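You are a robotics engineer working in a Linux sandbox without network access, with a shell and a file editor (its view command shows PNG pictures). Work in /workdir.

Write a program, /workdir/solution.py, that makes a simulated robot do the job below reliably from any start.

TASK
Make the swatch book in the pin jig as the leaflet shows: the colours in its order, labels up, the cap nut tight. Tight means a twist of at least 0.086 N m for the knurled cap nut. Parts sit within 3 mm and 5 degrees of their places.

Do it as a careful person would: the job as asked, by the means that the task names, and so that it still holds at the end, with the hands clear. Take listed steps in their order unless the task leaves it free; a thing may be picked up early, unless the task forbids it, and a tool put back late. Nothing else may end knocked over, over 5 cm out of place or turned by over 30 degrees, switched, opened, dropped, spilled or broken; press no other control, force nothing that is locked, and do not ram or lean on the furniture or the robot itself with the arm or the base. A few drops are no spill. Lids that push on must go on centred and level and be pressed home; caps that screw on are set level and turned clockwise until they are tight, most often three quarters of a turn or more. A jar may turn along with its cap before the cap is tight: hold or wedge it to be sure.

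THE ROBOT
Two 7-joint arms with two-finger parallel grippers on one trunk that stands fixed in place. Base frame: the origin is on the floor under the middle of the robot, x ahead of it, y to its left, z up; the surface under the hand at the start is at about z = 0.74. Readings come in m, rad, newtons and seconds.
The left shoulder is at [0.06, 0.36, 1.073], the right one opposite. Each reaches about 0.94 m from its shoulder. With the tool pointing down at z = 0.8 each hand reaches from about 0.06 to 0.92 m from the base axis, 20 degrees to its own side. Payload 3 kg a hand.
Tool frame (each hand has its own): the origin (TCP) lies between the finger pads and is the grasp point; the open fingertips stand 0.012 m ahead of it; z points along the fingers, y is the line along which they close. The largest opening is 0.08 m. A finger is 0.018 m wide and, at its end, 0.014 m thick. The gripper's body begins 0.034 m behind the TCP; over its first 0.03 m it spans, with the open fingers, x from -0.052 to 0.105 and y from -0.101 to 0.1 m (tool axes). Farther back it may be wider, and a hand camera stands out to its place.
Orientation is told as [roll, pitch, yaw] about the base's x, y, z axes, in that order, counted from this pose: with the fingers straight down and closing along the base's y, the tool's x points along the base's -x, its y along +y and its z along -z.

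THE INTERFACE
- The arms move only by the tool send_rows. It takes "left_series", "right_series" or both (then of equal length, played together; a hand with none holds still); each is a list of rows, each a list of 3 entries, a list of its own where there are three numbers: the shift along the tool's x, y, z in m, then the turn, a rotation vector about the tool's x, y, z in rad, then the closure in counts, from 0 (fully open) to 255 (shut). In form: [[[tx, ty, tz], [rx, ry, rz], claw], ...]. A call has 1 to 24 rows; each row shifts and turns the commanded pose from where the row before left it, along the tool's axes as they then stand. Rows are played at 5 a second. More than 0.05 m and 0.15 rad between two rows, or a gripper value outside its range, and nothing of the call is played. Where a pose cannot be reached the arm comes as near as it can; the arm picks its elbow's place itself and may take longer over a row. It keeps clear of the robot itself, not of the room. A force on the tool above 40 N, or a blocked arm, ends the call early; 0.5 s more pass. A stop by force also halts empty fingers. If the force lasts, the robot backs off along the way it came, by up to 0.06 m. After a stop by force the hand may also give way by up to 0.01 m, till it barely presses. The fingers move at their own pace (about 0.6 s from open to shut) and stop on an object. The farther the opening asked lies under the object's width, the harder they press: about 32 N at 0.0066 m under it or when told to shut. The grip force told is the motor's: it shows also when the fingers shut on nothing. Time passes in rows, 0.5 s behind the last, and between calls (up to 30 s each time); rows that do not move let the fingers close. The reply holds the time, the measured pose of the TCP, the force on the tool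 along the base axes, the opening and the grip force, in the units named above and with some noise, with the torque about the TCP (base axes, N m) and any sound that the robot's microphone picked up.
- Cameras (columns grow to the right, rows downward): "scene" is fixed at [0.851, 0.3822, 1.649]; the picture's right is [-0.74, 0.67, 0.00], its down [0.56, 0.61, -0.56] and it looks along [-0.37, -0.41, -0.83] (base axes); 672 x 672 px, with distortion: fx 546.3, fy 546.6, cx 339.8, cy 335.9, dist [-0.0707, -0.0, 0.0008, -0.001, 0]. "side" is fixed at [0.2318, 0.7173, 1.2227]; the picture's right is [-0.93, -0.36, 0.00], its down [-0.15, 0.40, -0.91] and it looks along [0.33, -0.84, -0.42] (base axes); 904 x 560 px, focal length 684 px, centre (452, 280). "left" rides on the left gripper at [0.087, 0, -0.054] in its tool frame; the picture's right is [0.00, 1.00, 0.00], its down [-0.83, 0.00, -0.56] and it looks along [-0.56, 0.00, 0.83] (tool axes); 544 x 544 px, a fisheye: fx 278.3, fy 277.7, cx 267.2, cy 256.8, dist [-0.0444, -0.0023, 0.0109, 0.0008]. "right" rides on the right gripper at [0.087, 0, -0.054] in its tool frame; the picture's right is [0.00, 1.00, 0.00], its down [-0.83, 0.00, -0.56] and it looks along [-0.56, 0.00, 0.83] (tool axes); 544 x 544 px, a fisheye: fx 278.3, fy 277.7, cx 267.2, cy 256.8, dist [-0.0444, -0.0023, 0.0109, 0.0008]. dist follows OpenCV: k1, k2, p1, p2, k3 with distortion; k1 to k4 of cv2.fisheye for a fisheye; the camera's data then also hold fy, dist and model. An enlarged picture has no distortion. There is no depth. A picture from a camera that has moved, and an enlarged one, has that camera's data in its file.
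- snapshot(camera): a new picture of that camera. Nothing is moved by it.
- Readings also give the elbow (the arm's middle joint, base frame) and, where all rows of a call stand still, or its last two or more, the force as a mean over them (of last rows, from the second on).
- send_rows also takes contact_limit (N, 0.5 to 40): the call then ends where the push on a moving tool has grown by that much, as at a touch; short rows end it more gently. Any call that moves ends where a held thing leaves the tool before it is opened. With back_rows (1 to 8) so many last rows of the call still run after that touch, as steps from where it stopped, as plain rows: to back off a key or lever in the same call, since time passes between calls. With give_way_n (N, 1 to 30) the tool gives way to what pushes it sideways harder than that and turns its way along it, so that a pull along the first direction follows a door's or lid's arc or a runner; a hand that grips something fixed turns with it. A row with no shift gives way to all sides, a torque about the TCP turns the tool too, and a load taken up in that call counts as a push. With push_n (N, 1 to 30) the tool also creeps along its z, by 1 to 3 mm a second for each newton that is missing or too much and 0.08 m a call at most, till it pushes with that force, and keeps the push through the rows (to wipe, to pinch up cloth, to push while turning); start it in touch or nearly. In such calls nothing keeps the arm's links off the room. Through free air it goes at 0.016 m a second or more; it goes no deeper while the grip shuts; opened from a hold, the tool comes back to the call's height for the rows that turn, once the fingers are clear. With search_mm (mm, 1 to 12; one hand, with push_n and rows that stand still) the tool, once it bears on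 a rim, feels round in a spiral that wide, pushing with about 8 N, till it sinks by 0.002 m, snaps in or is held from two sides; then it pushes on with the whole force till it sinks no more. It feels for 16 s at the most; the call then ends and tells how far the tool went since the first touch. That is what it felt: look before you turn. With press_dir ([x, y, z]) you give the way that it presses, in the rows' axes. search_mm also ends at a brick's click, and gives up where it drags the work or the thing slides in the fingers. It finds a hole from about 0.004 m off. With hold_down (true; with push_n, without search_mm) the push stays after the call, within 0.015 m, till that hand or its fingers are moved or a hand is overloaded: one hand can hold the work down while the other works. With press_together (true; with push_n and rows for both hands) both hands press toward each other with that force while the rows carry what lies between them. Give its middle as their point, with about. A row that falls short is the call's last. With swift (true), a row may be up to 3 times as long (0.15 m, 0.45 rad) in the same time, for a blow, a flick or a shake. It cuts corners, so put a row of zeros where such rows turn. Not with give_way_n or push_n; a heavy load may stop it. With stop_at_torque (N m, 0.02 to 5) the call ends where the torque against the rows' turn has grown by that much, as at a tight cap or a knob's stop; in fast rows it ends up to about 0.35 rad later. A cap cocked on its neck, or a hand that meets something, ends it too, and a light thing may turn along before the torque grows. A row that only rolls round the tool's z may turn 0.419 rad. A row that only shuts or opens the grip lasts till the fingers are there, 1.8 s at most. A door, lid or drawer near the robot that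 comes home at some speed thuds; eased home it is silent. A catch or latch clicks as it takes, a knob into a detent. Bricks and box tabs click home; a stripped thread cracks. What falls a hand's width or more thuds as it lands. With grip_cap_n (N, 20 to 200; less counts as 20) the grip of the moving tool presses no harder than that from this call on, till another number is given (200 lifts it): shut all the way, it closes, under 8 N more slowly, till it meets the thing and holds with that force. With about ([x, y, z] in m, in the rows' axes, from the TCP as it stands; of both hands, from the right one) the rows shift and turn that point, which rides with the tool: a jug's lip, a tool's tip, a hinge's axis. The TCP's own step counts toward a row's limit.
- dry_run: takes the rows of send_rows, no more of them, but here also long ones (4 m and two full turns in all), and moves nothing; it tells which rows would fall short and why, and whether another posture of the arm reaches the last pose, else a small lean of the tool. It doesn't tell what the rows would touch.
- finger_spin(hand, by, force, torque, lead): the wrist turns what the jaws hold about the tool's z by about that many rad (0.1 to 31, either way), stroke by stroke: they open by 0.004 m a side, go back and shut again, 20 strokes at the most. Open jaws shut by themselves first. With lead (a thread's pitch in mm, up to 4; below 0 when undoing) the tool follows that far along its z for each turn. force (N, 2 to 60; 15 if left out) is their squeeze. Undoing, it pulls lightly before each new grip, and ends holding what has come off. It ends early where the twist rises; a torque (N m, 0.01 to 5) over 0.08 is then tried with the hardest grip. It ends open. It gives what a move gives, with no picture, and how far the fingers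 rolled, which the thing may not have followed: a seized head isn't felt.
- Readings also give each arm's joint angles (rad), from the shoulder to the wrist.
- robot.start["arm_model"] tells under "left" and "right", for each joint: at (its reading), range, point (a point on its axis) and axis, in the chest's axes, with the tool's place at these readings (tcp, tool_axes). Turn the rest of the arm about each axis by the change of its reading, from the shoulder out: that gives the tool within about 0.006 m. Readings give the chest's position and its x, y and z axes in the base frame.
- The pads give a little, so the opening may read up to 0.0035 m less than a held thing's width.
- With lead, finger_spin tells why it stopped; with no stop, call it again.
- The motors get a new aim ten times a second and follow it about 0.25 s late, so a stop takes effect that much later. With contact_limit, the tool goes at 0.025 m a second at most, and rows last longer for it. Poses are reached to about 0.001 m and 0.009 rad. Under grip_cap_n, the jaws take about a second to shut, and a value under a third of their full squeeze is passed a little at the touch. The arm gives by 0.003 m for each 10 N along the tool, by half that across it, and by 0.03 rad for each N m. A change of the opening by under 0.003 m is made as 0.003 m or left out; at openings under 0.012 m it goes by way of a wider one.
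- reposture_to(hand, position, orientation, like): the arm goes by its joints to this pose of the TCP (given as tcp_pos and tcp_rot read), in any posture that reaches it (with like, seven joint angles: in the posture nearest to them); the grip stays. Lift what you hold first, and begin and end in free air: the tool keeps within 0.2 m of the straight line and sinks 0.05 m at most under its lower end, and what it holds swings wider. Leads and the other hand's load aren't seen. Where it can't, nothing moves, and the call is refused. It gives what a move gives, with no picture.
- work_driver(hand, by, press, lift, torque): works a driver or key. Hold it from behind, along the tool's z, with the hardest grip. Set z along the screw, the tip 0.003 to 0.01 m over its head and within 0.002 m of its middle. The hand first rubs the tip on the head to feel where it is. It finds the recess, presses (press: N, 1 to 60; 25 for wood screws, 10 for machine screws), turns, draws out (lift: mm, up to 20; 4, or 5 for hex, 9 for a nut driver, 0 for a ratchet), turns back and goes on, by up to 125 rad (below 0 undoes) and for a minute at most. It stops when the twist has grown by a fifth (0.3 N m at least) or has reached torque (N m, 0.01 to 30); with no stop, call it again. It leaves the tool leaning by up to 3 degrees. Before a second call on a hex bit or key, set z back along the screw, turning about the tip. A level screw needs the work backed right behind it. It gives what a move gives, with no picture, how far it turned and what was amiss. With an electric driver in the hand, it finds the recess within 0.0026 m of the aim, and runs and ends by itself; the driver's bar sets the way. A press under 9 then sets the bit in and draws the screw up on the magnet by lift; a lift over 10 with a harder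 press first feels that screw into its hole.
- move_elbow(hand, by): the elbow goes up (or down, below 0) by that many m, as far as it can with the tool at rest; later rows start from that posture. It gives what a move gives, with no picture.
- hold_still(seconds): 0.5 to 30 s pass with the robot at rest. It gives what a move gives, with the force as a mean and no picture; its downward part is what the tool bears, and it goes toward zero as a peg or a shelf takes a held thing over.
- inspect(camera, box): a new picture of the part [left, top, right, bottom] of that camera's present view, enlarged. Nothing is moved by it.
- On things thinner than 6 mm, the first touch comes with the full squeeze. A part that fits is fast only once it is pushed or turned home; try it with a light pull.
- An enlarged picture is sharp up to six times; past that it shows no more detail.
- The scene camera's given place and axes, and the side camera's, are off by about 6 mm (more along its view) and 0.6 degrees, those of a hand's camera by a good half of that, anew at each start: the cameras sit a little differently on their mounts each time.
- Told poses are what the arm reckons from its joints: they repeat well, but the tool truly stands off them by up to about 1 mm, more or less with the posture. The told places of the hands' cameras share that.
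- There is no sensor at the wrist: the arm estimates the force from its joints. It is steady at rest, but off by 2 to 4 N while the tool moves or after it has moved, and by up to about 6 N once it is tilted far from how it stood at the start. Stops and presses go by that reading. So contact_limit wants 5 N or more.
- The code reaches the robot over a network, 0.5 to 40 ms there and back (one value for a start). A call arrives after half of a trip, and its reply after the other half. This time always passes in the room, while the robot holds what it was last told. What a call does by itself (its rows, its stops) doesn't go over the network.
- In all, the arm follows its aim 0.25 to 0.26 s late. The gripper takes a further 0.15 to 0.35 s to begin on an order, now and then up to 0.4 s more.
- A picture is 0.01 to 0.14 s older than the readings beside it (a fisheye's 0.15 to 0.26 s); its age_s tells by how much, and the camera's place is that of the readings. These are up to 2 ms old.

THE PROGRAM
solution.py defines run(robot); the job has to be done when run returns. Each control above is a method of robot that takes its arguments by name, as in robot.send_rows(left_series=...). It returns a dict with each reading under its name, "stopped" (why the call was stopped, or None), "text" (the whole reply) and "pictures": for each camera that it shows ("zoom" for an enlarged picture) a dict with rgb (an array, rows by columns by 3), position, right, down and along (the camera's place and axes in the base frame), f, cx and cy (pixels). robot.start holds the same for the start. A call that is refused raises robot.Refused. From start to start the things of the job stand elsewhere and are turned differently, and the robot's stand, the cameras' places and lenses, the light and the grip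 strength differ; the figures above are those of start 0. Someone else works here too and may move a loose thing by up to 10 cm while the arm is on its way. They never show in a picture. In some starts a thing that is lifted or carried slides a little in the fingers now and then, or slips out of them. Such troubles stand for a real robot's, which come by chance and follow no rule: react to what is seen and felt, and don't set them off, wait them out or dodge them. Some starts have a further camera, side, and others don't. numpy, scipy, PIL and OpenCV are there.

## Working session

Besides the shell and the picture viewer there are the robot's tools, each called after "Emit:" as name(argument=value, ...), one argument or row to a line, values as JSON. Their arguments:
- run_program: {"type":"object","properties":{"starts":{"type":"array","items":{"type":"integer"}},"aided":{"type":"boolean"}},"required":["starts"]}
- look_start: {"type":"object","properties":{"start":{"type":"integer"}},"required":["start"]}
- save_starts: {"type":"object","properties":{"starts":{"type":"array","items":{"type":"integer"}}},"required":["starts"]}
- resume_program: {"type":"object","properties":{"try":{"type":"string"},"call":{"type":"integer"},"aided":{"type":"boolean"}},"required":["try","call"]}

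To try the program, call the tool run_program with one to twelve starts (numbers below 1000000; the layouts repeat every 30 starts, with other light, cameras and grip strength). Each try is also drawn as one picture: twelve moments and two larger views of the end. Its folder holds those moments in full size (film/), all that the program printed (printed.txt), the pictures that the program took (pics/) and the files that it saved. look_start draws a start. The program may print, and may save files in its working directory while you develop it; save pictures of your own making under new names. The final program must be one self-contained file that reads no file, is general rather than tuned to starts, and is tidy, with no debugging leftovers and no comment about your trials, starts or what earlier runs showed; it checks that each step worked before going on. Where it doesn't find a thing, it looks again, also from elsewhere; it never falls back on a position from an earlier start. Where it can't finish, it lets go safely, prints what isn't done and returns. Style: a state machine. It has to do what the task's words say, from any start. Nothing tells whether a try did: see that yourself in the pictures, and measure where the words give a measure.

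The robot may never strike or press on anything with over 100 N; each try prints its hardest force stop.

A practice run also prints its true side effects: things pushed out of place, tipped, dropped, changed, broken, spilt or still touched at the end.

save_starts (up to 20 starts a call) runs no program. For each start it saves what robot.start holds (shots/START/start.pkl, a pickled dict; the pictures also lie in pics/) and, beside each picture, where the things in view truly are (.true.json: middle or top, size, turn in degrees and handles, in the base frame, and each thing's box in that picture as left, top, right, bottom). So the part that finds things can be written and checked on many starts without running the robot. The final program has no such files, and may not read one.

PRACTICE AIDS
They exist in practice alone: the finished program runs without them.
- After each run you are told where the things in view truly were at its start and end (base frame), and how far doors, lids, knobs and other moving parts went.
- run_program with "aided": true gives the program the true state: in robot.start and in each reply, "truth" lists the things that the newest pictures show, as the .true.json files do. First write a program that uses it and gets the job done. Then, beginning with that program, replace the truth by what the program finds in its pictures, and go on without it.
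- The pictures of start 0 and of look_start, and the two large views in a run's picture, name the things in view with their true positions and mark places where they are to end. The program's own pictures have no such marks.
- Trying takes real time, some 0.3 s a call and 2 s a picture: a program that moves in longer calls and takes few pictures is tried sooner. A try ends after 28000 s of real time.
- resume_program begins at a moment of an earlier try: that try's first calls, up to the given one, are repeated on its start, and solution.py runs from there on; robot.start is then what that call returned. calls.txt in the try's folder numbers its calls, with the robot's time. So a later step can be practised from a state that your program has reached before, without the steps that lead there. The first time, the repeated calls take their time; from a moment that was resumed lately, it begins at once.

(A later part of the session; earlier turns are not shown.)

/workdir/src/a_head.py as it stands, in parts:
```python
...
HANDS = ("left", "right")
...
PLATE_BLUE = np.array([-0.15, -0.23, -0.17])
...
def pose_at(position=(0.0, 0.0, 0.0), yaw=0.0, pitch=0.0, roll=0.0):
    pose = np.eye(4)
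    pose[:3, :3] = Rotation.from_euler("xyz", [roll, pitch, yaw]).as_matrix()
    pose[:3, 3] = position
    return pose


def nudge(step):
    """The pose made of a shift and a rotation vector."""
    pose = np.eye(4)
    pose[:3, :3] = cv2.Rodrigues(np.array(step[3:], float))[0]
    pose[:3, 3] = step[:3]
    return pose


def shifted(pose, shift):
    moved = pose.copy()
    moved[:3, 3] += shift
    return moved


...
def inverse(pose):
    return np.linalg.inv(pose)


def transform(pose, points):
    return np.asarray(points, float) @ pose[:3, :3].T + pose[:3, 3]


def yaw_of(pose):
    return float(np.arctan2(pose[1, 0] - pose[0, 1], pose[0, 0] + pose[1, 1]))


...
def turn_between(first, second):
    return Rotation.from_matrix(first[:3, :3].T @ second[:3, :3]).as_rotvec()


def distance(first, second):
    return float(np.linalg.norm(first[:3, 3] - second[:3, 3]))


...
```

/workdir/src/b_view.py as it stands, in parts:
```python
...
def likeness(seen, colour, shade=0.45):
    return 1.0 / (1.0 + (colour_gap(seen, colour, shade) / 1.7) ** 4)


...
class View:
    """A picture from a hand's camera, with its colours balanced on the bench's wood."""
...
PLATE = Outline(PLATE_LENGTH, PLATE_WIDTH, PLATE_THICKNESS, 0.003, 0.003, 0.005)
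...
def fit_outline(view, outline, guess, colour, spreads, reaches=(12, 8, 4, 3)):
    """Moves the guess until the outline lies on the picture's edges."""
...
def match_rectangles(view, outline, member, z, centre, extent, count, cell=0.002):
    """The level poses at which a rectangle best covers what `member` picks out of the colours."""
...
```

View /workdir/v/a.png

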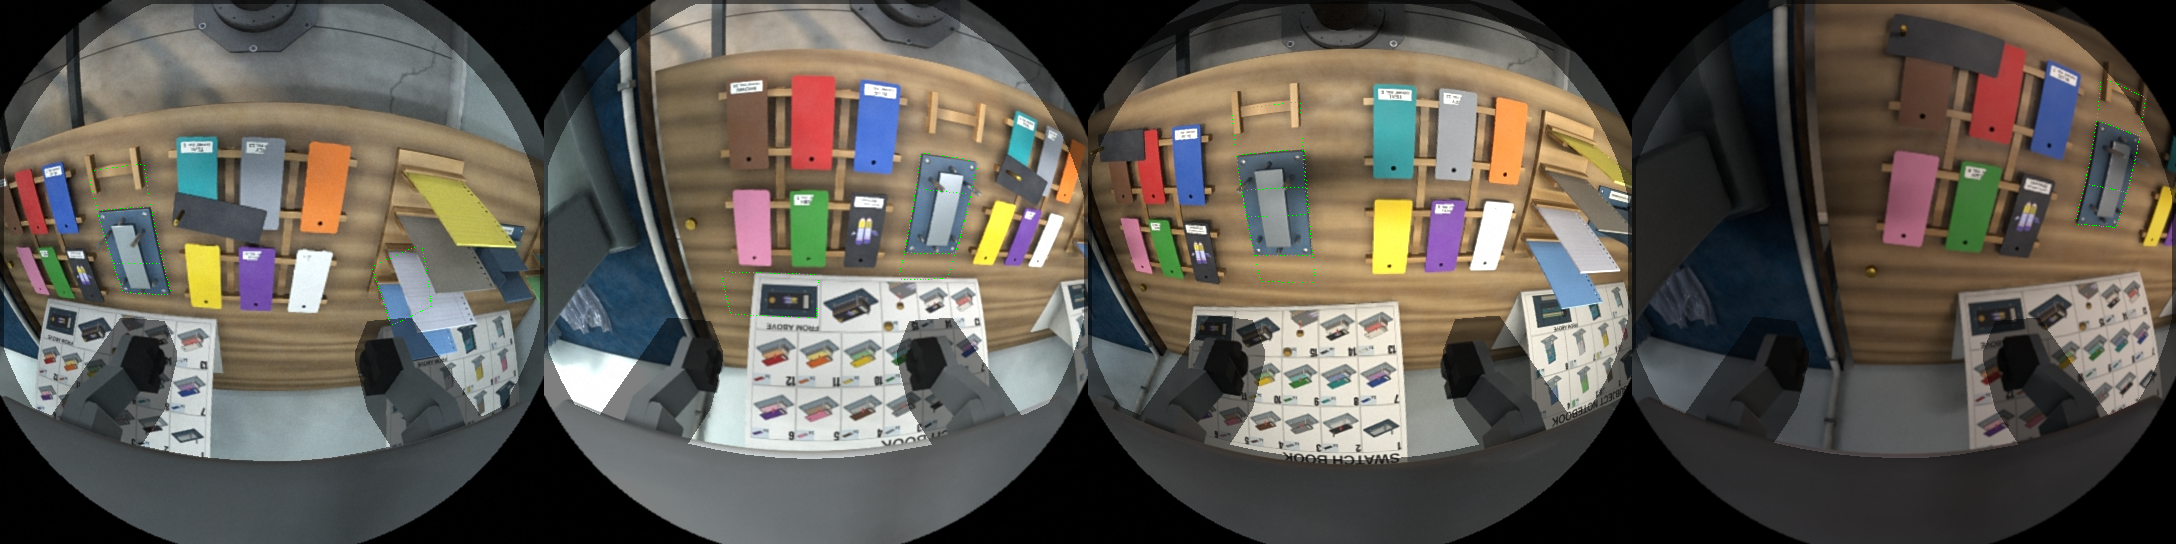

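```bash
cd /workdir; sed -i 's/^PLATE_BLUE = .*/PLATE_BLUE = np.array([0.0, -0.16, -0.12])/' src/a_head.py
cat > src/d_arms.py <<'E'

# ---------------------------------------------------------------- arms

class Setback(Exception):
    """A step did not work out, but may be tried again."""


class Arms:
    """Moves the hands.  A hand's pose is the identity with the fingers down, closing along y."""

    TO_TOOL = np.array([-1.0, 1.0, -1.0])
    FULL_OPENING = 0.08

    def __init__(self, robot):
        self.robot = robot
        self.reading = robot.start
        self.model = robot.start["arm_model"]
        self.chest = np.array(robot.start["chest position"])
        self.aim = {hand: self.pose(hand) for hand in HANDS}
        self.jaws = {hand: self.FULL_OPENING for hand in HANDS}
        self.mount = {hand: np.eye(4) for hand in HANDS}
        self.balance = {hand: None for hand in HANDS}

    def pose(self, hand):
        return pose_at(self.reading[hand + "_tcp_pos"], *self.reading[hand + "_tcp_rot"][::-1])

    def opening(self, hand):
        return self.reading[hand + "_gripper_width"]

    def holds(self, hand, width):
        return (width - 0.0035 < self.opening(hand) < width + 0.002
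                and self.reading[hand + "_grip_force"] > 3.0)

    def view(self, hand):
        picture = self.robot.snapshot(camera=hand)["pictures"][hand]
        return View(picture, self.pose(hand), self.opening(hand), self.mount[hand], self.balance[hand])

    def shoulder(self, hand):
        return self.chest + self.model[hand]["point"][0]

    def reach_to_spare(self, hand, pose):
        """How much farther from the shoulder the wrist could go than this pose needs."""
        arm = transform(pose, (0.0, 0.0, 0.207)) - self.shoulder(hand)
        along = arm @ pose[:3, 2]
        return 0.712 - np.hypot(along, np.sqrt(arm @ arm - along ** 2) - 0.088)

    def wrist_turn(self, hand, pose):
        """About how far this pose turns the last joint from the middle of its range."""
        return (yaw_of(pose) - self._middle_yaw(hand, pose) + np.pi) % (2 * np.pi) - np.pi

    def _middle_yaw(self, hand, pose):
        arm = pose[:3, 3] - self.shoulder(hand)
        model = self.model[hand]
        return np.arctan2(arm[1], arm[0]) + np.sign(model["axis"][-1][2]) * np.mean(model["range"][-1])

    def _between(self, hand, start, end, stride):
        """Poses from start to end, turning the way round that the wrist allows."""
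        yaws = [self._middle_yaw(hand, pose) + self.wrist_turn(hand, pose) for pose in (start, end)]
        leans = [pose_at(yaw=-yaw) @ pose for yaw, pose in zip(yaws, (start, end))]
        lean = turn_between(*leans)
        turn = abs(yaws[1] - yaws[0]) + np.linalg.norm(lean)
        count = max(1, int(np.ceil(max(distance(start, end) / stride, turn / 0.14))))
        for share in np.arange(1, count + 1) / count:
            pose = (pose_at(yaw=yaws[0] + share * (yaws[1] - yaws[0])) @ leans[0]
                    @ nudge([0, 0, 0, *(share * lean)]))
            pose[:3, 3] = start[:3, 3] + share * (end[:3, 3] - start[:3, 3])
            yield pose

    def _row(self, hand, start, end):
        shift = transform(inverse(start), end[:3, 3])
        closure = round(255 * (1.0 - self.jaws[hand] / self.FULL_OPENING))
        return [(shift * self.TO_TOOL).tolist(), (turn_between(start, end) * self.TO_TOOL).tolist(), closure]

    def move(self, hand, *goals, stride=0.035, rest=2, **options):
        """Goes through the goals and rests there; tells whether the hand arrived."""
        poses = [self.aim[hand]]
        for goal in goals:
            poses += self._between(hand, poses[-1], goal, stride)
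        poses += [poses[-1]] * rest
        for first in range(0, len(poses) - 1, 24):
            part = poses[first:first + 25]
            rows = [self._row(hand, start, end) for start, end in zip(part, part[1:])]
            self.reading = self.robot.send_rows(**{hand + "_series": rows}, **options)
            if not self._follow(hand, part[-1]):
                return False
        return True

    def _follow(self, hand, goal):
        """Keeps track of the commanded pose, which the rows count from."""
        pose = self.pose(hand)
        turn = turn_between(goal, pose)
        arrived = (not self.reading["stopped"] and distance(goal, pose) < 0.004
                   and np.linalg.norm(turn) < 0.03)
        drift = np.r_[transform(inverse(goal), pose[:3, 3]), turn]
        self.aim[hand] = goal @ nudge(0.25 * drift) if arrived else pose
        return arrived

    def go(self, hand, *goals, **options):
        if not self.move(hand, *goals, **options):
            raise Setback(f"the {hand} hand did not get to where it was sent")

    def settle(self, hand, goal, tolerance=0.00035):
        """Works the hand toward the goal, for the joints stop a little short or beyond."""
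        for _ in range(6):
            pose = self.pose(hand)
            miss = goal[:3, 3] - pose[:3, 3]
            if np.linalg.norm(miss[:2]) < tolerance:
                return
            self.move(hand, shifted(self.aim[hand], 0.6 * miss), rest=1)

    def set_jaws(self, hand, opening, **options):
        self.jaws[hand] = opening
        self.move(hand, rest=3, **options)

E
cat > dev/tail.py <<'E'


# ---- development only
import pickle as _pk, time as _tm
class _Rec:
    def __init__(s,robot):
        s._r=robot; s.start=robot.start; s.Refused=robot.Refused; s._f=open('log.pkl','wb'); s._n=0; s._t=open('trace.txt','w')
        s._put('start',{},robot.start)
    def _put(s,name,kw,o):
        o=dict(o); o['pictures']={c:{k:(cv2.imencode('.png',v)[1] if k=='rgb' else v) for k,v in p.items()} for c,p in (o.get('pictures') or {}).items()}
        _pk.dump((name,kw,o),s._f); s._f.flush()
        ex=[l for l in o['text'].split('\n') if not l.startswith(('t:','left_','right_','chest','taken')) and 'joints allow' not in l]
        h=kw.get('hand') or kw.get('camera') or ('left' if 'left_series' in kw else 'right')
        line=f"{s._n} {name} {h[0]} { {k:v for k,v in kw.items() if 'series' not in k and k not in('camera','hand')} or ''}"
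        if 't' in o and h in HANDS: line+=f" t={o['t']} p={o[h+'_tcp_pos']} r={o[h+'_tcp_rot']} w={o[h+'_gripper_width']} g={o[h+'_grip_force']} F={o[h+'_ft_force']} q={np.round(o[h+'_joint angles'],1).tolist()}"
        s._t.write(line+(f' !! {ex}' if ex else '')+'\n'); s._t.flush(); s._n+=1
    def __getattr__(s,name):
        def f(**kw):
            o=getattr(s._r,name)(**kw); s._put(name,kw,o); return o
        return f
E
cat > dev/e6.py <<'E'
def run(robot):
    robot=_Rec(robot); A=Arms(robot)
    best=None
    for h in HANDS:
        v=View(robot.start['pictures'][h],A.pose(h),.08,np.eye(4))
        for p in match_rectangles(v,PLATE,lambda c:likeness(c,PLATE_BLUE),.748,(.55,-.05),.45,3,.003):
            f=fit_outline(v,PLATE,p,PLATE_BLUE,[.02,.02,.003,.005,.005,.1],(8,5,3))
            if best is None or f.support>best.support: best=f
    J=pose_at([*best.pose[:2,3],.748])
    park={h:pose_at((.45,s*.34,1.0)) for h,s in(('left',1),('right',-1))}
    A.move('right',park['right'])
    for h,s in(('left',1),('right',-1)):
        for p in(pose_at((0,0,.11),s*.9,-.15),pose_at((0,0,.11),-s*1.3,-.15),pose_at((0,0,.10),0,-.15),pose_at((-.06,0,.14),0,-.55)):
            A.move(h,J@p); A.view(h)
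        if h=='right':
            A.move(h,J@pose_at((.01,-.05,.22),0,-.8)); A.view(h)
        A.move(h,J@pose_at((-.05,s*.25,.22))); A.view(h)
        A.move(h,park[h])
E
cat src/a_head.py src/b_view.py src/d_arms.py dev/tail.py dev/e6.py > solution.py
```

```text
(no output)
```

Emit:
run_program(
  starts=[3,29,7],
  aided=true,
)

```text
start 3: the program ran to its end; ended at 36 s after 25 calls; force stops 0; side effects: none; picture: runs/008_start3/film.png
truly, at the start (base frame, m): back cover middle [0.356, -0.296, 0.776], turned 41.0 degrees; sample board middle [0.387, 0.102, 0.755], turned -89.0 degrees; sample board middle [0.375, -0.448, 0.755], turned -88.0 degrees; sample board middle [0.531, -0.445, 0.755], turned -90.0 degrees; sample board middle [0.543, 0.105, 0.755], turned -88.0 degrees; sample board middle [0.373, -0.284, 0.755], turned -89.0 degrees; sample board middle [0.388, 0.02, 0.755], turned -90.0 degrees; sample board middle [0.53, -0.363, 0.755], turned -88.0 degrees; sample board middle [0.544, 0.023, 0.755], turned -90.0 degrees; sample board middle [0.385, 0.184, 0.755], turned -88.0 degrees; sample board middle [0.374, -0.366, 0.755], turned -89.0 degrees; sample board middle [0.541, 0.187, 0.755], turned -90.0 degrees; title cover middle [0.529, -0.281, 0.755], turned -89.0 degrees; knurled cap nut middle [0.274, -0.137, 0.746], turned 59.0 degrees; stitcher flywheel middle [0.44, -0.638, 1.195], turned to -0.0 degrees (shut 0.0, open 360.0); stitcher driver middle [0.334, -0.736, 1.034], slid to -0.0 (shut 0.0, open 0.028)
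truly, at the end (base frame, m): back cover middle [0.356, -0.296, 0.776], turned 41.0 degrees; sample board middle [0.387, 0.102, 0.755], turned -89.0 degrees; sample board middle [0.375, -0.448, 0.755], turned -88.0 degrees; sample board middle [0.531, -0.445, 0.755], turned -90.0 degrees; sample board middle [0.543, 0.105, 0.755], turned -88.0 degrees; sample board middle [0.373, -0.284, 0.755], turned -89.0 degrees; sample board middle [0.388, 0.02, 0.755], turned -90.0 degrees; sample board middle [0.53, -0.363, 0.755], turned -88.0 degrees; sample board middle [0.544, 0.023, 0.755], turned -90.0 degrees; sample board middle [0.385, 0.184, 0.755], turned -88.0 degrees; sample board middle [0.374, -0.366, 0.755], turned -89.0 degrees; sample board middle [0.541, 0.187, 0.755], turned -90.0 degrees; title cover middle [0.529, -0.281, 0.755], turned -89.0 degrees; knurled cap nut middle [0.274, -0.137, 0.746], turned 59.0 degrees; punched section middle [0.469, 0.33, 0.829], turned -90.0 degrees; back board middle [0.407, 0.33, 0.829], turned -90.0 degrees
truly, parts that move: stitcher flywheel turns from 0 (shut) to 360 (open) degrees: -0 at the start, -0 to -0 on the way, -0 at the end; stitcher driver slides from 0 (shut) to 28 (open) mm: -0 at the start, -0 to -0 on the way, -0 at the end

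start 29: the program ran to its end; ended at 37 s after 25 calls; force stops 0; side effects: none; picture: runs/008_start29/film.png
truly, at the start (base frame, m): back cover middle [0.596, -0.319, 0.776], turned -33.0 degrees; sample board middle [0.577, 0.066, 0.755], turned -89.0 degrees; sample board middle [0.576, -0.399, 0.755], turned -92.0 degrees; sample board middle [0.732, -0.407, 0.755], turned -94.0 degrees; sample board middle [0.733, 0.07, 0.755], turned -88.0 degrees; sample board middle [0.585, -0.234, 0.755], turned -91.0 degrees; sample board middle [0.579, -0.016, 0.755], turned -89.0 degrees; sample board middle [0.736, -0.325, 0.755], turned -92.0 degrees; sample board middle [0.735, -0.012, 0.755], turned -90.0 degrees; sample board middle [0.575, 0.148, 0.755], turned -88.0 degrees; sample board middle [0.581, -0.317, 0.755], turned -92.0 degrees; sample board middle [0.731, 0.152, 0.755], turned -90.0 degrees; title cover middle [0.741, -0.243, 0.755], turned -93.0 degrees; knurled cap nut middle [0.602, -0.5, 0.746], turned -119.0 degrees; back board middle [0.607, 0.33, 0.829], turned -90.0 degrees; punched section middle [0.669, 0.33, 0.829], turned -90.0 degrees
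truly, at the end (base frame, m): back cover middle [0.596, -0.319, 0.776], turned -33.0 degrees; sample board middle [0.577, 0.066, 0.755], turned -89.0 degrees; sample board middle [0.576, -0.399, 0.755], turned -92.0 degrees; sample board middle [0.732, -0.407, 0.755], turned -94.0 degrees; sample board middle [0.733, 0.07, 0.755], turned -88.0 degrees; sample board middle [0.585, -0.234, 0.755], turned -91.0 degrees; sample board middle [0.579, -0.016, 0.755], turned -89.0 degrees; sample board middle [0.736, -0.325, 0.755], turned -92.0 degrees; sample board middle [0.735, -0.012, 0.755], turned -90.0 degrees; sample board middle [0.575, 0.148, 0.755], turned -88.0 degrees; sample board middle [0.581, -0.317, 0.755], turned -92.0 degrees; sample board middle [0.731, 0.152, 0.755], turned -90.0 degrees; title cover middle [0.741, -0.243, 0.755], turned -93.0 degrees; knurled cap nut middle [0.602, -0.5, 0.746], turned -119.0 degrees; punched section middle [0.545, 0.33, 0.829], turned -90.0 degrees; back board middle [0.607, 0.33, 0.829], turned -90.0 degrees

start 7: the program ran to its end; ended at 35 s after 25 calls; force stops 0; side effects: none; picture: runs/008_start7/film.png
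truly, at the start (base frame, m): back cover middle [0.337, -0.34, 0.776], turned 170.0 degrees; sample board middle [0.368, 0.176, 0.755], turned -88.0 degrees; sample board middle [0.378, -0.361, 0.755], turned -96.0 degrees; sample board middle [0.533, -0.38, 0.755], turned -98.0 degrees; sample board middle [0.524, 0.18, 0.755], turned -87.0 degrees; sample board middle [0.398, -0.198, 0.755], turned -97.0 degrees; sample board middle [0.37, 0.094, 0.755], turned -89.0 degrees; sample board middle [0.543, -0.298, 0.755], turned -96.0 degrees; sample board middle [0.526, 0.098, 0.755], turned -89.0 degrees; sample board middle [0.366, 0.257, 0.755], turned -88.0 degrees; sample board middle [0.388, -0.28, 0.755], turned -96.0 degrees; sample board middle [0.522, 0.262, 0.755], turned -89.0 degrees; title cover middle [0.553, -0.217, 0.755], turned -97.0 degrees; knurled cap nut middle [0.649, -0.434, 0.746], turned 12.0 degrees; drying rack middle [0.466, -0.289, 0.747], turned -97.0 degrees; stitcher driver middle [0.334, -0.686, 1.034], slid to -0.0 (shut 0.0, open 0.028)
truly, at the end (base frame, m): back cover middle [0.337, -0.34, 0.776], turned 170.0 degrees; sample board middle [0.368, 0.176, 0.755], turned -88.0 degrees; sample board middle [0.378, -0.361, 0.755], turned -96.0 degrees; sample board middle [0.533, -0.38, 0.755], turned -98.0 degrees; sample board middle [0.524, 0.18, 0.755], turned -87.0 degrees; sample board middle [0.398, -0.198, 0.755], turned -97.0 degrees; sample board middle [0.37, 0.094, 0.755], turned -89.0 degrees; sample board middle [0.543, -0.298, 0.755], turned -96.0 degrees; sample board middle [0.526, 0.098, 0.755], turned -89.0 degrees; sample board middle [0.366, 0.257, 0.755], turned -88.0 degrees; sample board middle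 [0.388, -0.28, 0.755], turned -96.0 degrees; sample board middle [0.522, 0.262, 0.755], turned -89.0 degrees; title cover middle [0.553, -0.217, 0.755], turned -97.0 degrees; knurled cap nut middle [0.649, -0.434, 0.746], turned 12.0 degrees; punched section middle [0.469, 0.38, 0.829], turned -90.0 degrees; back board middle [0.407, 0.38, 0.829], turned -90.0 degrees
truly, parts that move: stitcher driver slides from 0 (shut) to 28 (open) mm: -0 at the start, -0 to -0 on the way, -0 at the end
```

```bash
cd /workdir; ls runs; grep -h send_rows runs/*_start3/trace.txt runs/*_start29/trace.txt | sed 's/ w=.*q=/ q=/'; df -h . | tail -1; du -sh runs/*
```

```text
003_start0
004_start0
005_start0
006_start0
007_start0
008_start29
008_start3
008_start7
1 send_rows r  t=2.2 p=[0.449, -0.34, 0.9995] r=[0.0, -0.002, 0.0] q=[-0.1, -0.4, 0.2, 2.7, 0.1, 0.9, -0.0]
2 send_rows l  t=5.0 p=[0.4827, -0.1255, 0.8581] r=[-0.002, -0.145, 0.899] q=[0.9, 0.6, -0.0, 1.8, -0.2, 0.8, 1.9]
4 send_rows l  t=9.2 p=[0.4822, -0.1256, 0.858] r=[-0.003, -0.149, -1.297] q=[0.4, 0.6, 0.5, 2.0, -0.4, 0.6, -0.2]
6 send_rows l  t=12.2 p=[0.4825, -0.1261, 0.8476] r=[-0.002, -0.155, 0.0] q=[0.8, 0.6, 0.1, 1.9, -0.3, 0.6, 1.1]
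8 send_rows l  t=13.8 p=[0.4225, -0.1259, 0.8877] r=[0.002, -0.552, 0.002] q=[1.2, 0.4, -0.2, 2.1, -0.9, 0.5, 1.8]
10 send_rows l  t=16.4 p=[0.4325, 0.1237, 0.9691] r=[-0.002, -0.005, -0.002] q=[0.8, -0.2, -0.2, 2.6, -0.1, 0.8, 0.6]
12 send_rows l  t=18.8 p=[0.4502, 0.3396, 1.0005] r=[0.003, -0.002, 0.002] q=[0.6, -0.4, -0.5, 2.7, -0.3, 0.9, 0.3]
13 send_rows r  t=21.3 p=[0.4814, -0.1259, 0.8575] r=[-0.002, -0.152, -0.899] q=[0.0, 0.2, 0.5, 2.4, -0.5, 0.5, 1.9]
15 send_rows r  t=25.6 p=[0.4816, -0.1259, 0.8578] r=[-0.002, -0.148, 1.297] q=[-0.7, 0.4, 1.0, 2.5, -0.6, 0.4, -0.4]
17 send_rows r  t=28.6 p=[0.4826, -0.1261, 0.8477] r=[0.0, -0.15, 0.002] q=[-0.1, 0.3, 0.5, 2.5, -0.6, 0.3, 1.0]
19 send_rows r  t=30.2 p=[0.4222, -0.1258, 0.8875] r=[0.002, -0.55, -0.002] q=[0.2, -0.0, 0.3, 2.7, -1.6, 0.2, 2.1]
21 send_rows r  t=32.7 p=[0.4926, -0.1763, 0.968] r=[-0.004, -0.798, 0.005] q=[1.2, -0.2, -0.9, 2.6, -1.9, 0.4, 2.1]
23 send_rows r  t=34.9 p=[0.4324, -0.3752, 0.9675] r=[0.003, 0.0, 0.003] q=[1.0, -0.8, -1.1, 2.7, -0.8, 1.0, 0.6]
25 send_rows r  t=36.3 p=[0.4502, -0.3399, 1.0] r=[0.002, 0.0, 0.003] q=[1.1, -0.8, -1.1, 2.6, -0.7, 1.1, 0.6]
1 send_rows r  t=2.0 p=[0.4502, -0.3399, 1.0] r=[0.0, 0.0, -0.004] q=[0.0, -0.4, 0.0, 2.7, 0.0, 0.9, 0.0]
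2 send_rows l  t=4.9 p=[0.6629, -0.1235, 0.8579] r=[0.003, -0.15, 0.902] q=[0.7, 1.0, -0.1, 1.1, -0.1, 1.1, 1.7]
4 send_rows l  t=9.1 p=[0.6627, -0.1233, 0.8583] r=[0.005, -0.148, -1.3] q=[0.4, 1.0, 0.4, 1.3, -0.3, 0.9, -0.5]
6 send_rows l  t=12.1 p=[0.6633, -0.1244, 0.8482] r=[-0.004, -0.15, 0.004] q=[0.6, 0.9, 0.1, 1.3, -0.2, 0.8, 0.8]
8 send_rows l  t=13.7 p=[0.6034, -0.1233, 0.8877] r=[-0.004, -0.546, 0.002] q=[0.9, 0.6, -0.2, 1.8, -0.6, 0.4, 1.3]
10 send_rows l  t=16.3 p=[0.613, 0.1261, 0.9683] r=[0.002, -0.002, -0.004] q=[0.3, 0.3, 0.1, 2.0, -0.0, 0.9, 0.4]
12 send_rows l  t=18.9 p=[0.4496, 0.3402, 1.0003] r=[0.001, 0.0, 0.003] q=[0.1, -0.4, -0.1, 2.7, -0.1, 0.9, 0.1]
13 send_rows r  t=21.8 p=[0.6621, -0.1229, 0.8575] r=[0.0, -0.148, -0.899] q=[0.3, 0.6, 0.1, 1.9, -0.3, 0.7, 1.5]
15 send_rows r  t=25.9 p=[0.663, -0.1231, 0.858] r=[-0.002, -0.146, 1.298] q=[-0.3, 0.7, 0.7, 1.9, -0.5, 0.7, -0.7]
17 send_rows r  t=28.9 p=[0.6625, -0.1238, 0.8475] r=[0.004, -0.152, 0.004] q=[0.1, 0.6, 0.3, 1.9, -0.4, 0.5, 0.7]
19 send_rows r  t=30.5 p=[0.6024, -0.1234, 0.8878] r=[-0.002, -0.545, -0.002] q=[0.6, 0.3, -0.3, 2.3, -1.2, 0.1, 1.5]
21 send_rows r  t=32.3 p=[0.6729, -0.1732, 0.9679] r=[0.0, -0.798, 0.003] q=[0.7, 0.3, -0.5, 2.1, -1.7, 0.0, 1.9]
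23 send_rows r  t=34.7 p=[0.6127, -0.3729, 0.9685] r=[0.0, -0.002, -0.002] q=[-0.2, 0.1, 0.2, 2.2, -0.0, 0.8, 0.0]
25 send_rows r  t=36.7 p=[0.4497, -0.3398, 0.9994] r=[-0.002, -0.002, -0.002] q=[-0.1, -0.4, 0.2, 2.7, 0.1, 0.9, -0.0]
/dev/vda        252G  1.8G   80G   3% /
25M	runs/003_start0
40M	runs/004_start0
47M	runs/005_start0
21M	runs/006_start0
19M	runs/007_start0
17M	runs/008_start29
17M	runs/008_start3
16M	runs/008_start7
```

```bash
cd /workdir && ls . src dev runs && cat src/a_head.py src/b_view.py
```

```text
.:
dev
mont.py
pics
runs
shots
solution.py
src
start0
tab.py
v

dev:
base0.py
base1.py
col.py
e1.py
e2.py
e3.py
e4.py
e5.py
e6.py
t1.py
tail.py
tri.py
tri2.py
truth.py

runs:
003_start0
004_start0
005_start0
006_start0
007_start0
008_start29
008_start3
008_start7

src:
a_head.py
b_view.py
d_arms.py
"""Binds a swatch book: back cover into the pin jig, boards onto its post, cap nut tight.

Lengths are in m, angles in rad, poses are 4 x 4 matrices in the base frame.  A board's frame
lies in the middle of its upper face with x toward its hole (or post); the jig's frame lies in
the middle of its plate's upper face with x toward the post's end.
"""
import itertools
from dataclasses import dataclass

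import cv2
import numpy as np
from scipy.optimize import linear_sum_assignment
from scipy.spatial.transform import Rotation

HANDS = ("left", "right")
BENCH_Z = 0.74
RACK_HEIGHT = 0.014
BOARD_LENGTH, BOARD_WIDTH, BOARD_THICKNESS = 0.125, 0.052, 0.0024
HOLE_X, POST_HEIGHT, POST_RADIUS = 0.0485, 0.037, 0.003
PLATE_LENGTH, PLATE_WIDTH, PLATE_THICKNESS = 0.163, 0.095, 0.008
BED_HEIGHT = 0.010
TALL_PIN_X, PIN_Y, TALL_PIN_HEIGHT = -0.0465, 0.0307, 0.049
NUT_RADIUS, NUT_HEIGHT = 0.009, 0.0115
LEAFLET_HEIGHT, LEAFLET_WIDTH, LEAFLET_SLOPE = 0.297, 0.42, np.radians(60)

# Colours as (log brightness against the bench, log red/green, log green/blue).
WOOD = np.array([0.0, 0.18, 0.27])
PLATE_BLUE = np.array([0.0, -0.16, -0.12])
PAPER = np.array([0.50, 0.01, 0.03])
BRASS = np.array([-0.25, 0.24, 0.85])
BLACK = np.array([-0.45, 0.0, -0.01])
SWATCHES = {
    "grey": np.array([0.27, -0.01, -0.01]),
    "brown": np.array([-0.36, 0.30, 0.25]),
    "pink": np.array([0.32, 0.43, -0.16]),
    "purple": np.array([0.0, 0.39, -0.62]),
    "blue": np.array([0.0, -0.33, -0.51]),
    "teal": np.array([0.04, -0.87, -0.01]),
    "green": np.array([-0.26, -0.64, 0.72]),
    "yellow": np.array([0.30, 0.13, 1.18]),
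    "orange": np.array([0.17, 0.55, 0.65]),
    "red": np.array([-0.21, 1.0, 0.03]),
    "white": np.array([0.73, 0.01, 0.05]),
}
BACK, TITLE = "back cover", "title cover"
COLOURS = {**SWATCHES, BACK: BLACK, TITLE: BLACK}


# ---------------------------------------------------------------- geometry

def pose_at(position=(0.0, 0.0, 0.0), yaw=0.0, pitch=0.0, roll=0.0):
    pose = np.eye(4)
    pose[:3, :3] = Rotation.from_euler("xyz", [roll, pitch, yaw]).as_matrix()
    pose[:3, 3] = position
    return pose


def nudge(step):
    """The pose made of a shift and a rotation vector."""
    pose = np.eye(4)
    pose[:3, :3] = cv2.Rodrigues(np.array(step[3:], float))[0]
    pose[:3, 3] = step[:3]
    return pose


def shifted(pose, shift):
    moved = pose.copy()
    moved[:3, 3] += shift
    return moved


def raised(pose, height):
    return shifted(pose, (0.0, 0.0, height))


def at_height(pose, z):
    return raised(pose, z - pose[2, 3])


def inverse(pose):
    return np.linalg.inv(pose)


def transform(pose, points):
    return np.asarray(points, float) @ pose[:3, :3].T + pose[:3, 3]


def yaw_of(pose):
    return float(np.arctan2(pose[1, 0] - pose[0, 1], pose[0, 0] + pose[1, 1]))


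def tilt_of(pose):
    return float(np.arccos(np.clip(pose[2, 2], -1.0, 1.0)))


def turn_between(first, second):
    return Rotation.from_matrix(first[:3, :3].T @ second[:3, :3]).as_rotvec()


def distance(first, second):
    return float(np.linalg.norm(first[:3, 3] - second[:3, 3]))


def grid(xs, ys, z=0.0):
    x, y = np.meshgrid(xs, ys, indexing="ij")
    return np.stack([x, y, np.full_like(x, z)], axis=-1)


def minimise(residuals, start, spreads, scale, rounds=4):
    """Robust Gauss-Newton fit; `spreads` tell how far each unknown is expected to stray from 0."""
    x = np.array(start, float)
    prior = np.diag(1.0 / np.square(spreads))
    for _ in range(rounds):
        misses = residuals(x)
        slopes = np.stack([(residuals(x + 1e-5 * e) - misses) / 1e-5 for e in np.eye(len(x))], 1)
        weighted = slopes.T / (1.0 + (misses / scale) ** 2) / scale ** 2
        x -= np.linalg.solve(weighted @ slopes + prior, weighted @ misses + prior @ x)
    return x


# ---------------------------------------------------------------- pictures

def log_colour(rgb):
    logs = np.log(rgb + 12.0)
    red, green, blue = logs[..., 0], logs[..., 1], logs[..., 2]
    return np.stack([logs.mean(-1), red - green, green - blue], axis=-1)


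def colour_gap(seen, colour, shade=0.45):
    """How unlike two colours are (1 is a usual spread); hue counts most, brightness least."""
    strength = np.hypot(colour[1], colour[2])
    along = colour[1:] / strength if strength > 1e-6 else np.array([1.0, 0.0])
    gap = seen - colour
    fading = (gap[..., 1] * along[0] + gap[..., 2] * along[1]) / (0.05 + 0.2 * strength)
    hue = (gap[..., 2] * along[0] - gap[..., 1] * along[1]) / (0.045 + 0.06 * strength ** 2)
    return np.sqrt(fading ** 2 + hue ** 2 + (gap[..., 0] / shade) ** 2)


def likeness(seen, colour, shade=0.45):
    return 1.0 / (1.0 + (colour_gap(seen, colour, shade) / 1.7) ** 4)


def look_up(image, pixels):
    flat = np.asarray(pixels, np.float32).reshape(-1, 2)
    rows = np.resize(flat, (-(-len(flat) // 512), 512, 2))
    values = cv2.remap(image, rows, None, cv2.INTER_LINEAR, borderMode=cv2.BORDER_CONSTANT)
    return values.reshape(-1, *image.shape[2:])[:len(flat)].reshape(
        *pixels.shape[:-1], *image.shape[2:])


class View:
    """A picture from a hand's camera, with its colours balanced on the bench's wood."""

    def __init__(self, picture, hand_pose, opening, mount, balance=None):
        self.picture = picture
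        self.hand_pose = hand_pose
        axes = np.column_stack([picture["right"], picture["down"], picture["along"]])
        self.told = pose_at(picture["position"])
        self.told[:3, :3] = Rotation.from_matrix(axes).as_matrix()
        self.pose = self.told @ mount
        self.rgb = cv2.GaussianBlur(np.asarray(picture["rgb"], np.float32), (0, 0), 0.7)
        self.open = self._open_part(opening)
        self.colour = log_colour(self.rgb)
        self.balance = self._bench_balance() if balance is None else balance
        self.colour -= self.balance.astype(np.float32)

    def project(self, points, pose=None):
        pose = self.pose if pose is None else pose
        local = (np.asarray(points, float) - pose[:3, 3]) @ pose[:3, :3]
        radius = np.hypot(local[..., 0], local[..., 1]) + 1e-12
        angle = np.minimum(np.arctan2(radius, local[..., 2]), 1.5)
        lens = self.picture
        bent = angle * np.polyval([*lens["dist"][::-1], 1.0], angle ** 2) / radius
        return np.stack([lens["f"] * local[..., 0] * bent + lens["cx"],
                         lens["fy"] * local[..., 1] * bent + lens["cy"]], axis=-1)

    def sample(self, points):
        """The colours at these points, and which of the points are in view."""
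        pixels = self.project(points)
        return look_up(self.colour, pixels), look_up(self.open, pixels) > 0.99

    def median(self, points):
        colours, seen = self.sample(points)
        return np.median(colours[seen], axis=0) if seen.mean() > 0.3 else None

    def _open_part(self, opening):
        """The pixels that show neither the lens's rim nor the hand itself."""
        mask = np.zeros(self.rgb.shape[:2], np.uint8)
        lens = self.picture
        cv2.circle(mask, (round(lens["cx"]), round(lens["cy"])), round(1.02 * lens["f"]), 1, -1)
        rim = self.project(transform(self.hand_pose, grid([0.0], np.linspace(-0.2, 0.2, 41), 0.035)[0]))
        cv2.fillPoly(mask, [np.int32([*rim, (rim[-1, 0], 9999), (rim[0, 0], 9999)])], 0)
        for side in (-1, 1):
            finger = [(x, side * (opening / 2 + out), z) for x in (-0.01, 0.01)
                      for out, z in ((0, -0.013), (0.016, -0.013), (0, 0.012), (0.03, 0.04), (0.01, 0.04))]
            hull = cv2.convexHull(np.int32(self.project(transform(self.hand_pose, finger))))
            cv2.fillConvexPoly(mask, hull, 0)
        mask = cv2.erode(mask, np.ones((9, 9)), borderType=cv2.BORDER_CONSTANT, borderValue=0)
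        return mask.astype(np.float32)

    def _bench_balance(self):
        x, y = self.pose[:2, 3]
        colours, seen = self.sample(grid(x + np.arange(0.0, 0.35, 0.004),
                                         y + np.arange(-0.25, 0.25, 0.004), BENCH_Z))
        colours, wood = colours[seen], WOOD
        for width in (0.2, 0.15, 0.1, 0.1):
            wood = np.median(colours[np.hypot(*(colours - wood)[:, 1:].T) < width], axis=0)
        return wood - WOOD


class Outline:
    """Points and outward normals round the upper face of a flat thing, and points within it."""

    def __init__(self, length, width, thickness, corner, pitch, inset):
        self.length, self.width, self.thickness = length, width, thickness
        points, normals = [], []
        for normal in np.array([(1.0, 0, 0), (-1.0, 0, 0), (0, 1.0, 0), (0, -1.0, 0)]):
            out, span = (length, width) if normal[0] else (width, length)
            reach = span / 2 - corner
            for along in np.linspace(-reach, reach, round(2 * reach / pitch) + 1):
                points.append(normal * out / 2 + np.cross((0, 0, 1), normal) * along)
                normals.append(normal)
        self.points, self.normals = np.array(points), np.array(normals)
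        self.within = self.points - inset * self.normals

    def silhouette(self, view, pose):
        """The outline's points as the camera sees them, their pixels and their normals there."""
        camera = transform(inverse(pose), view.pose[:3, 3])
        side_seen = np.sum((camera - self.points) * self.normals, axis=1) > 0
        points = self.points - np.outer(side_seen, (0, 0, self.thickness))
        pixels = view.project(transform(pose, points))
        tangents = view.project(transform(pose, points + 1e-4 * np.cross((0, 0, 1), self.normals))) - pixels
        tangents /= np.linalg.norm(tangents, axis=1, keepdims=True) + 1e-12
        return points, pixels, np.stack([-tangents[:, 1], tangents[:, 0]], axis=1)


BOARD = Outline(BOARD_LENGTH, BOARD_WIDTH, BOARD_THICKNESS, 0.005, 0.0025, 0.003)
PLATE = Outline(PLATE_LENGTH, PLATE_WIDTH, PLATE_THICKNESS, 0.003, 0.003, 0.005)
LEAFLET = Outline(LEAFLET_HEIGHT, LEAFLET_WIDTH, 0.0, 0.01, 0.01, 0.006)


@dataclass
class Edges:
    """Where a picture shows the points of an outline."""
    view: View
    points: np.ndarray
    pixels: np.ndarray
    normals: np.ndarray
    sides: np.ndarray
    in_view: int

    def misses(self, pose, camera=None):
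        placed = self.view.project(transform(pose, self.points), camera)
        return np.sum((placed - self.pixels) * self.normals, axis=1)


@dataclass
class Fit:
    """A fitted pose, the share of its outline that the picture bears out, and its colour."""
    pose: np.ndarray
    support: float
    colour: np.ndarray


def trace_edges(view, outline, pose, colour, reach):
    """Searches across the outline, `reach` pixels each way, for where the colour ends."""
    points, pixels, normals = outline.silhouette(view, pose)
    steps = np.arange(-reach - 4.0, reach + 5.0)
    lines = pixels[:, None] + steps[None, :, None] * normals[:, None]
    tangents = np.stack([normals[:, 1], -normals[:, 0]], axis=1)[:, None]
    rgb = np.mean([look_up(view.rgb, lines + k * tangents) for k in (-2, -1, 0, 1, 2)], axis=0)
    seen = log_colour(rgb) - view.balance
    member = likeness(seen, colour)
    inner = (member[:, 1:-7] + member[:, 2:-6]) / 2
    outer = (member[:, 6:-2] + member[:, 7:-1]) / 2
    slope = np.linalg.norm(np.gradient(rgb, axis=1), axis=2)
    change = np.linalg.norm((seen[:, 5:-3] - seen[:, 3:-5]) * (0.6, 1.0, 1.0), axis=2)
    score = (inner - 0.85 * outer) * np.sqrt(change)
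    best = np.argmax(score * (1.0 - 0.3 * (steps[4:-4] / reach) ** 2), axis=1)
    rows = np.arange(len(best))
    peak = best + 3 + np.argmax([slope[rows, best + 3 + k] for k in range(3)], axis=0)
    before, top, after = (slope[rows, peak + k] for k in (-1, 0, 1))
    fraction = np.clip((after - before) / np.maximum(2 * (2 * top - before - after), 1e-6), -0.7, 0.7)
    found = pixels + (steps[peak] + fraction)[:, None] * normals
    in_view = look_up(view.open, pixels) > 0.99
    good = in_view & (score[rows, best] > 0.04) & (change[rows, best] > 0.05)
    return Edges(view, points[good], found[good], normals[good], outline.normals[good], int(in_view.sum()))


def fit_outline(view, outline, guess, colour, spreads, reaches=(12, 8, 4, 3)):
    """Moves the guess until the outline lies on the picture's edges."""
    step = np.zeros(6)
    pose = guess
    for reach in reaches:
        colours, seen = view.sample(transform(pose, outline.within))
        alike = seen & (colour_gap(colours, colour) < 2.5)
        if alike.sum() >= 10:
            colour = np.median(colours[alike], axis=0)
        edges = trace_edges(view, outline, pose, colour, reach)
        if len(edges.points) < 12:
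            return Fit(pose, 0.0, colour)
        step = minimise(lambda x: edges.misses(guess @ nudge(x)), step, spreads, reach / 5)
        pose = guess @ nudge(step)
    close = np.abs(edges.misses(pose)) < 1.0
    pinned = np.abs(edges.sides[close, :2]).sum(axis=0).min() >= 6
    support = close.sum() / max(edges.in_view, 0.6 * len(outline.points))
    return Fit(pose, float(support * pinned), colour)


def match_rectangles(view, outline, member, z, centre, extent, count, cell=0.002):
    """The level poses at which a rectangle best covers what `member` picks out of the colours."""
    size = 2 * round(extent / cell) + 1
    offsets = (np.arange(size) - size // 2) * cell
    colours, seen = view.sample(grid(centre[0] + offsets, centre[1] + offsets, z))
    picked = np.where(seen, member(colours), 0.0).astype(np.float32)
    inner = np.array([round(side / cell) // 2 * 2 - 1 for side in (outline.width, outline.length)])
    outer = inner + 10
    best, best_yaw = np.full((size, size), -1.0), np.zeros((size, size))
    for degrees in range(-90, 90, 4):
        turn = cv2.getRotationMatrix2D((size // 2, size // 2), -degrees, 1.0)
        upright = cv2.warpAffine(picked, turn, (size, size))
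        inside = cv2.blur(upright, tuple(inner.tolist()))
        whole = cv2.blur(upright, tuple(outer.tolist()))
        ring = (whole * outer.prod() - inside * inner.prod()) / (outer.prod() - inner.prod())
        score = cv2.warpAffine(inside - ring, turn, (size, size),
                               flags=cv2.INTER_LINEAR | cv2.WARP_INVERSE_MAP)
        best_yaw[score > best] = np.radians(degrees)
        best = np.maximum(best, score)
    poses = []
    while len(poses) < count and best.max() > 0.2:
        i, j = np.unravel_index(np.argmax(best), best.shape)
        poses.append(pose_at((centre[0] + offsets[i], centre[1] + offsets[j], z), best_yaw[i, j]))
        cv2.circle(best, (int(j), int(i)), round(0.7 * outline.width / cell), -1.0, -1)
    return poses
```

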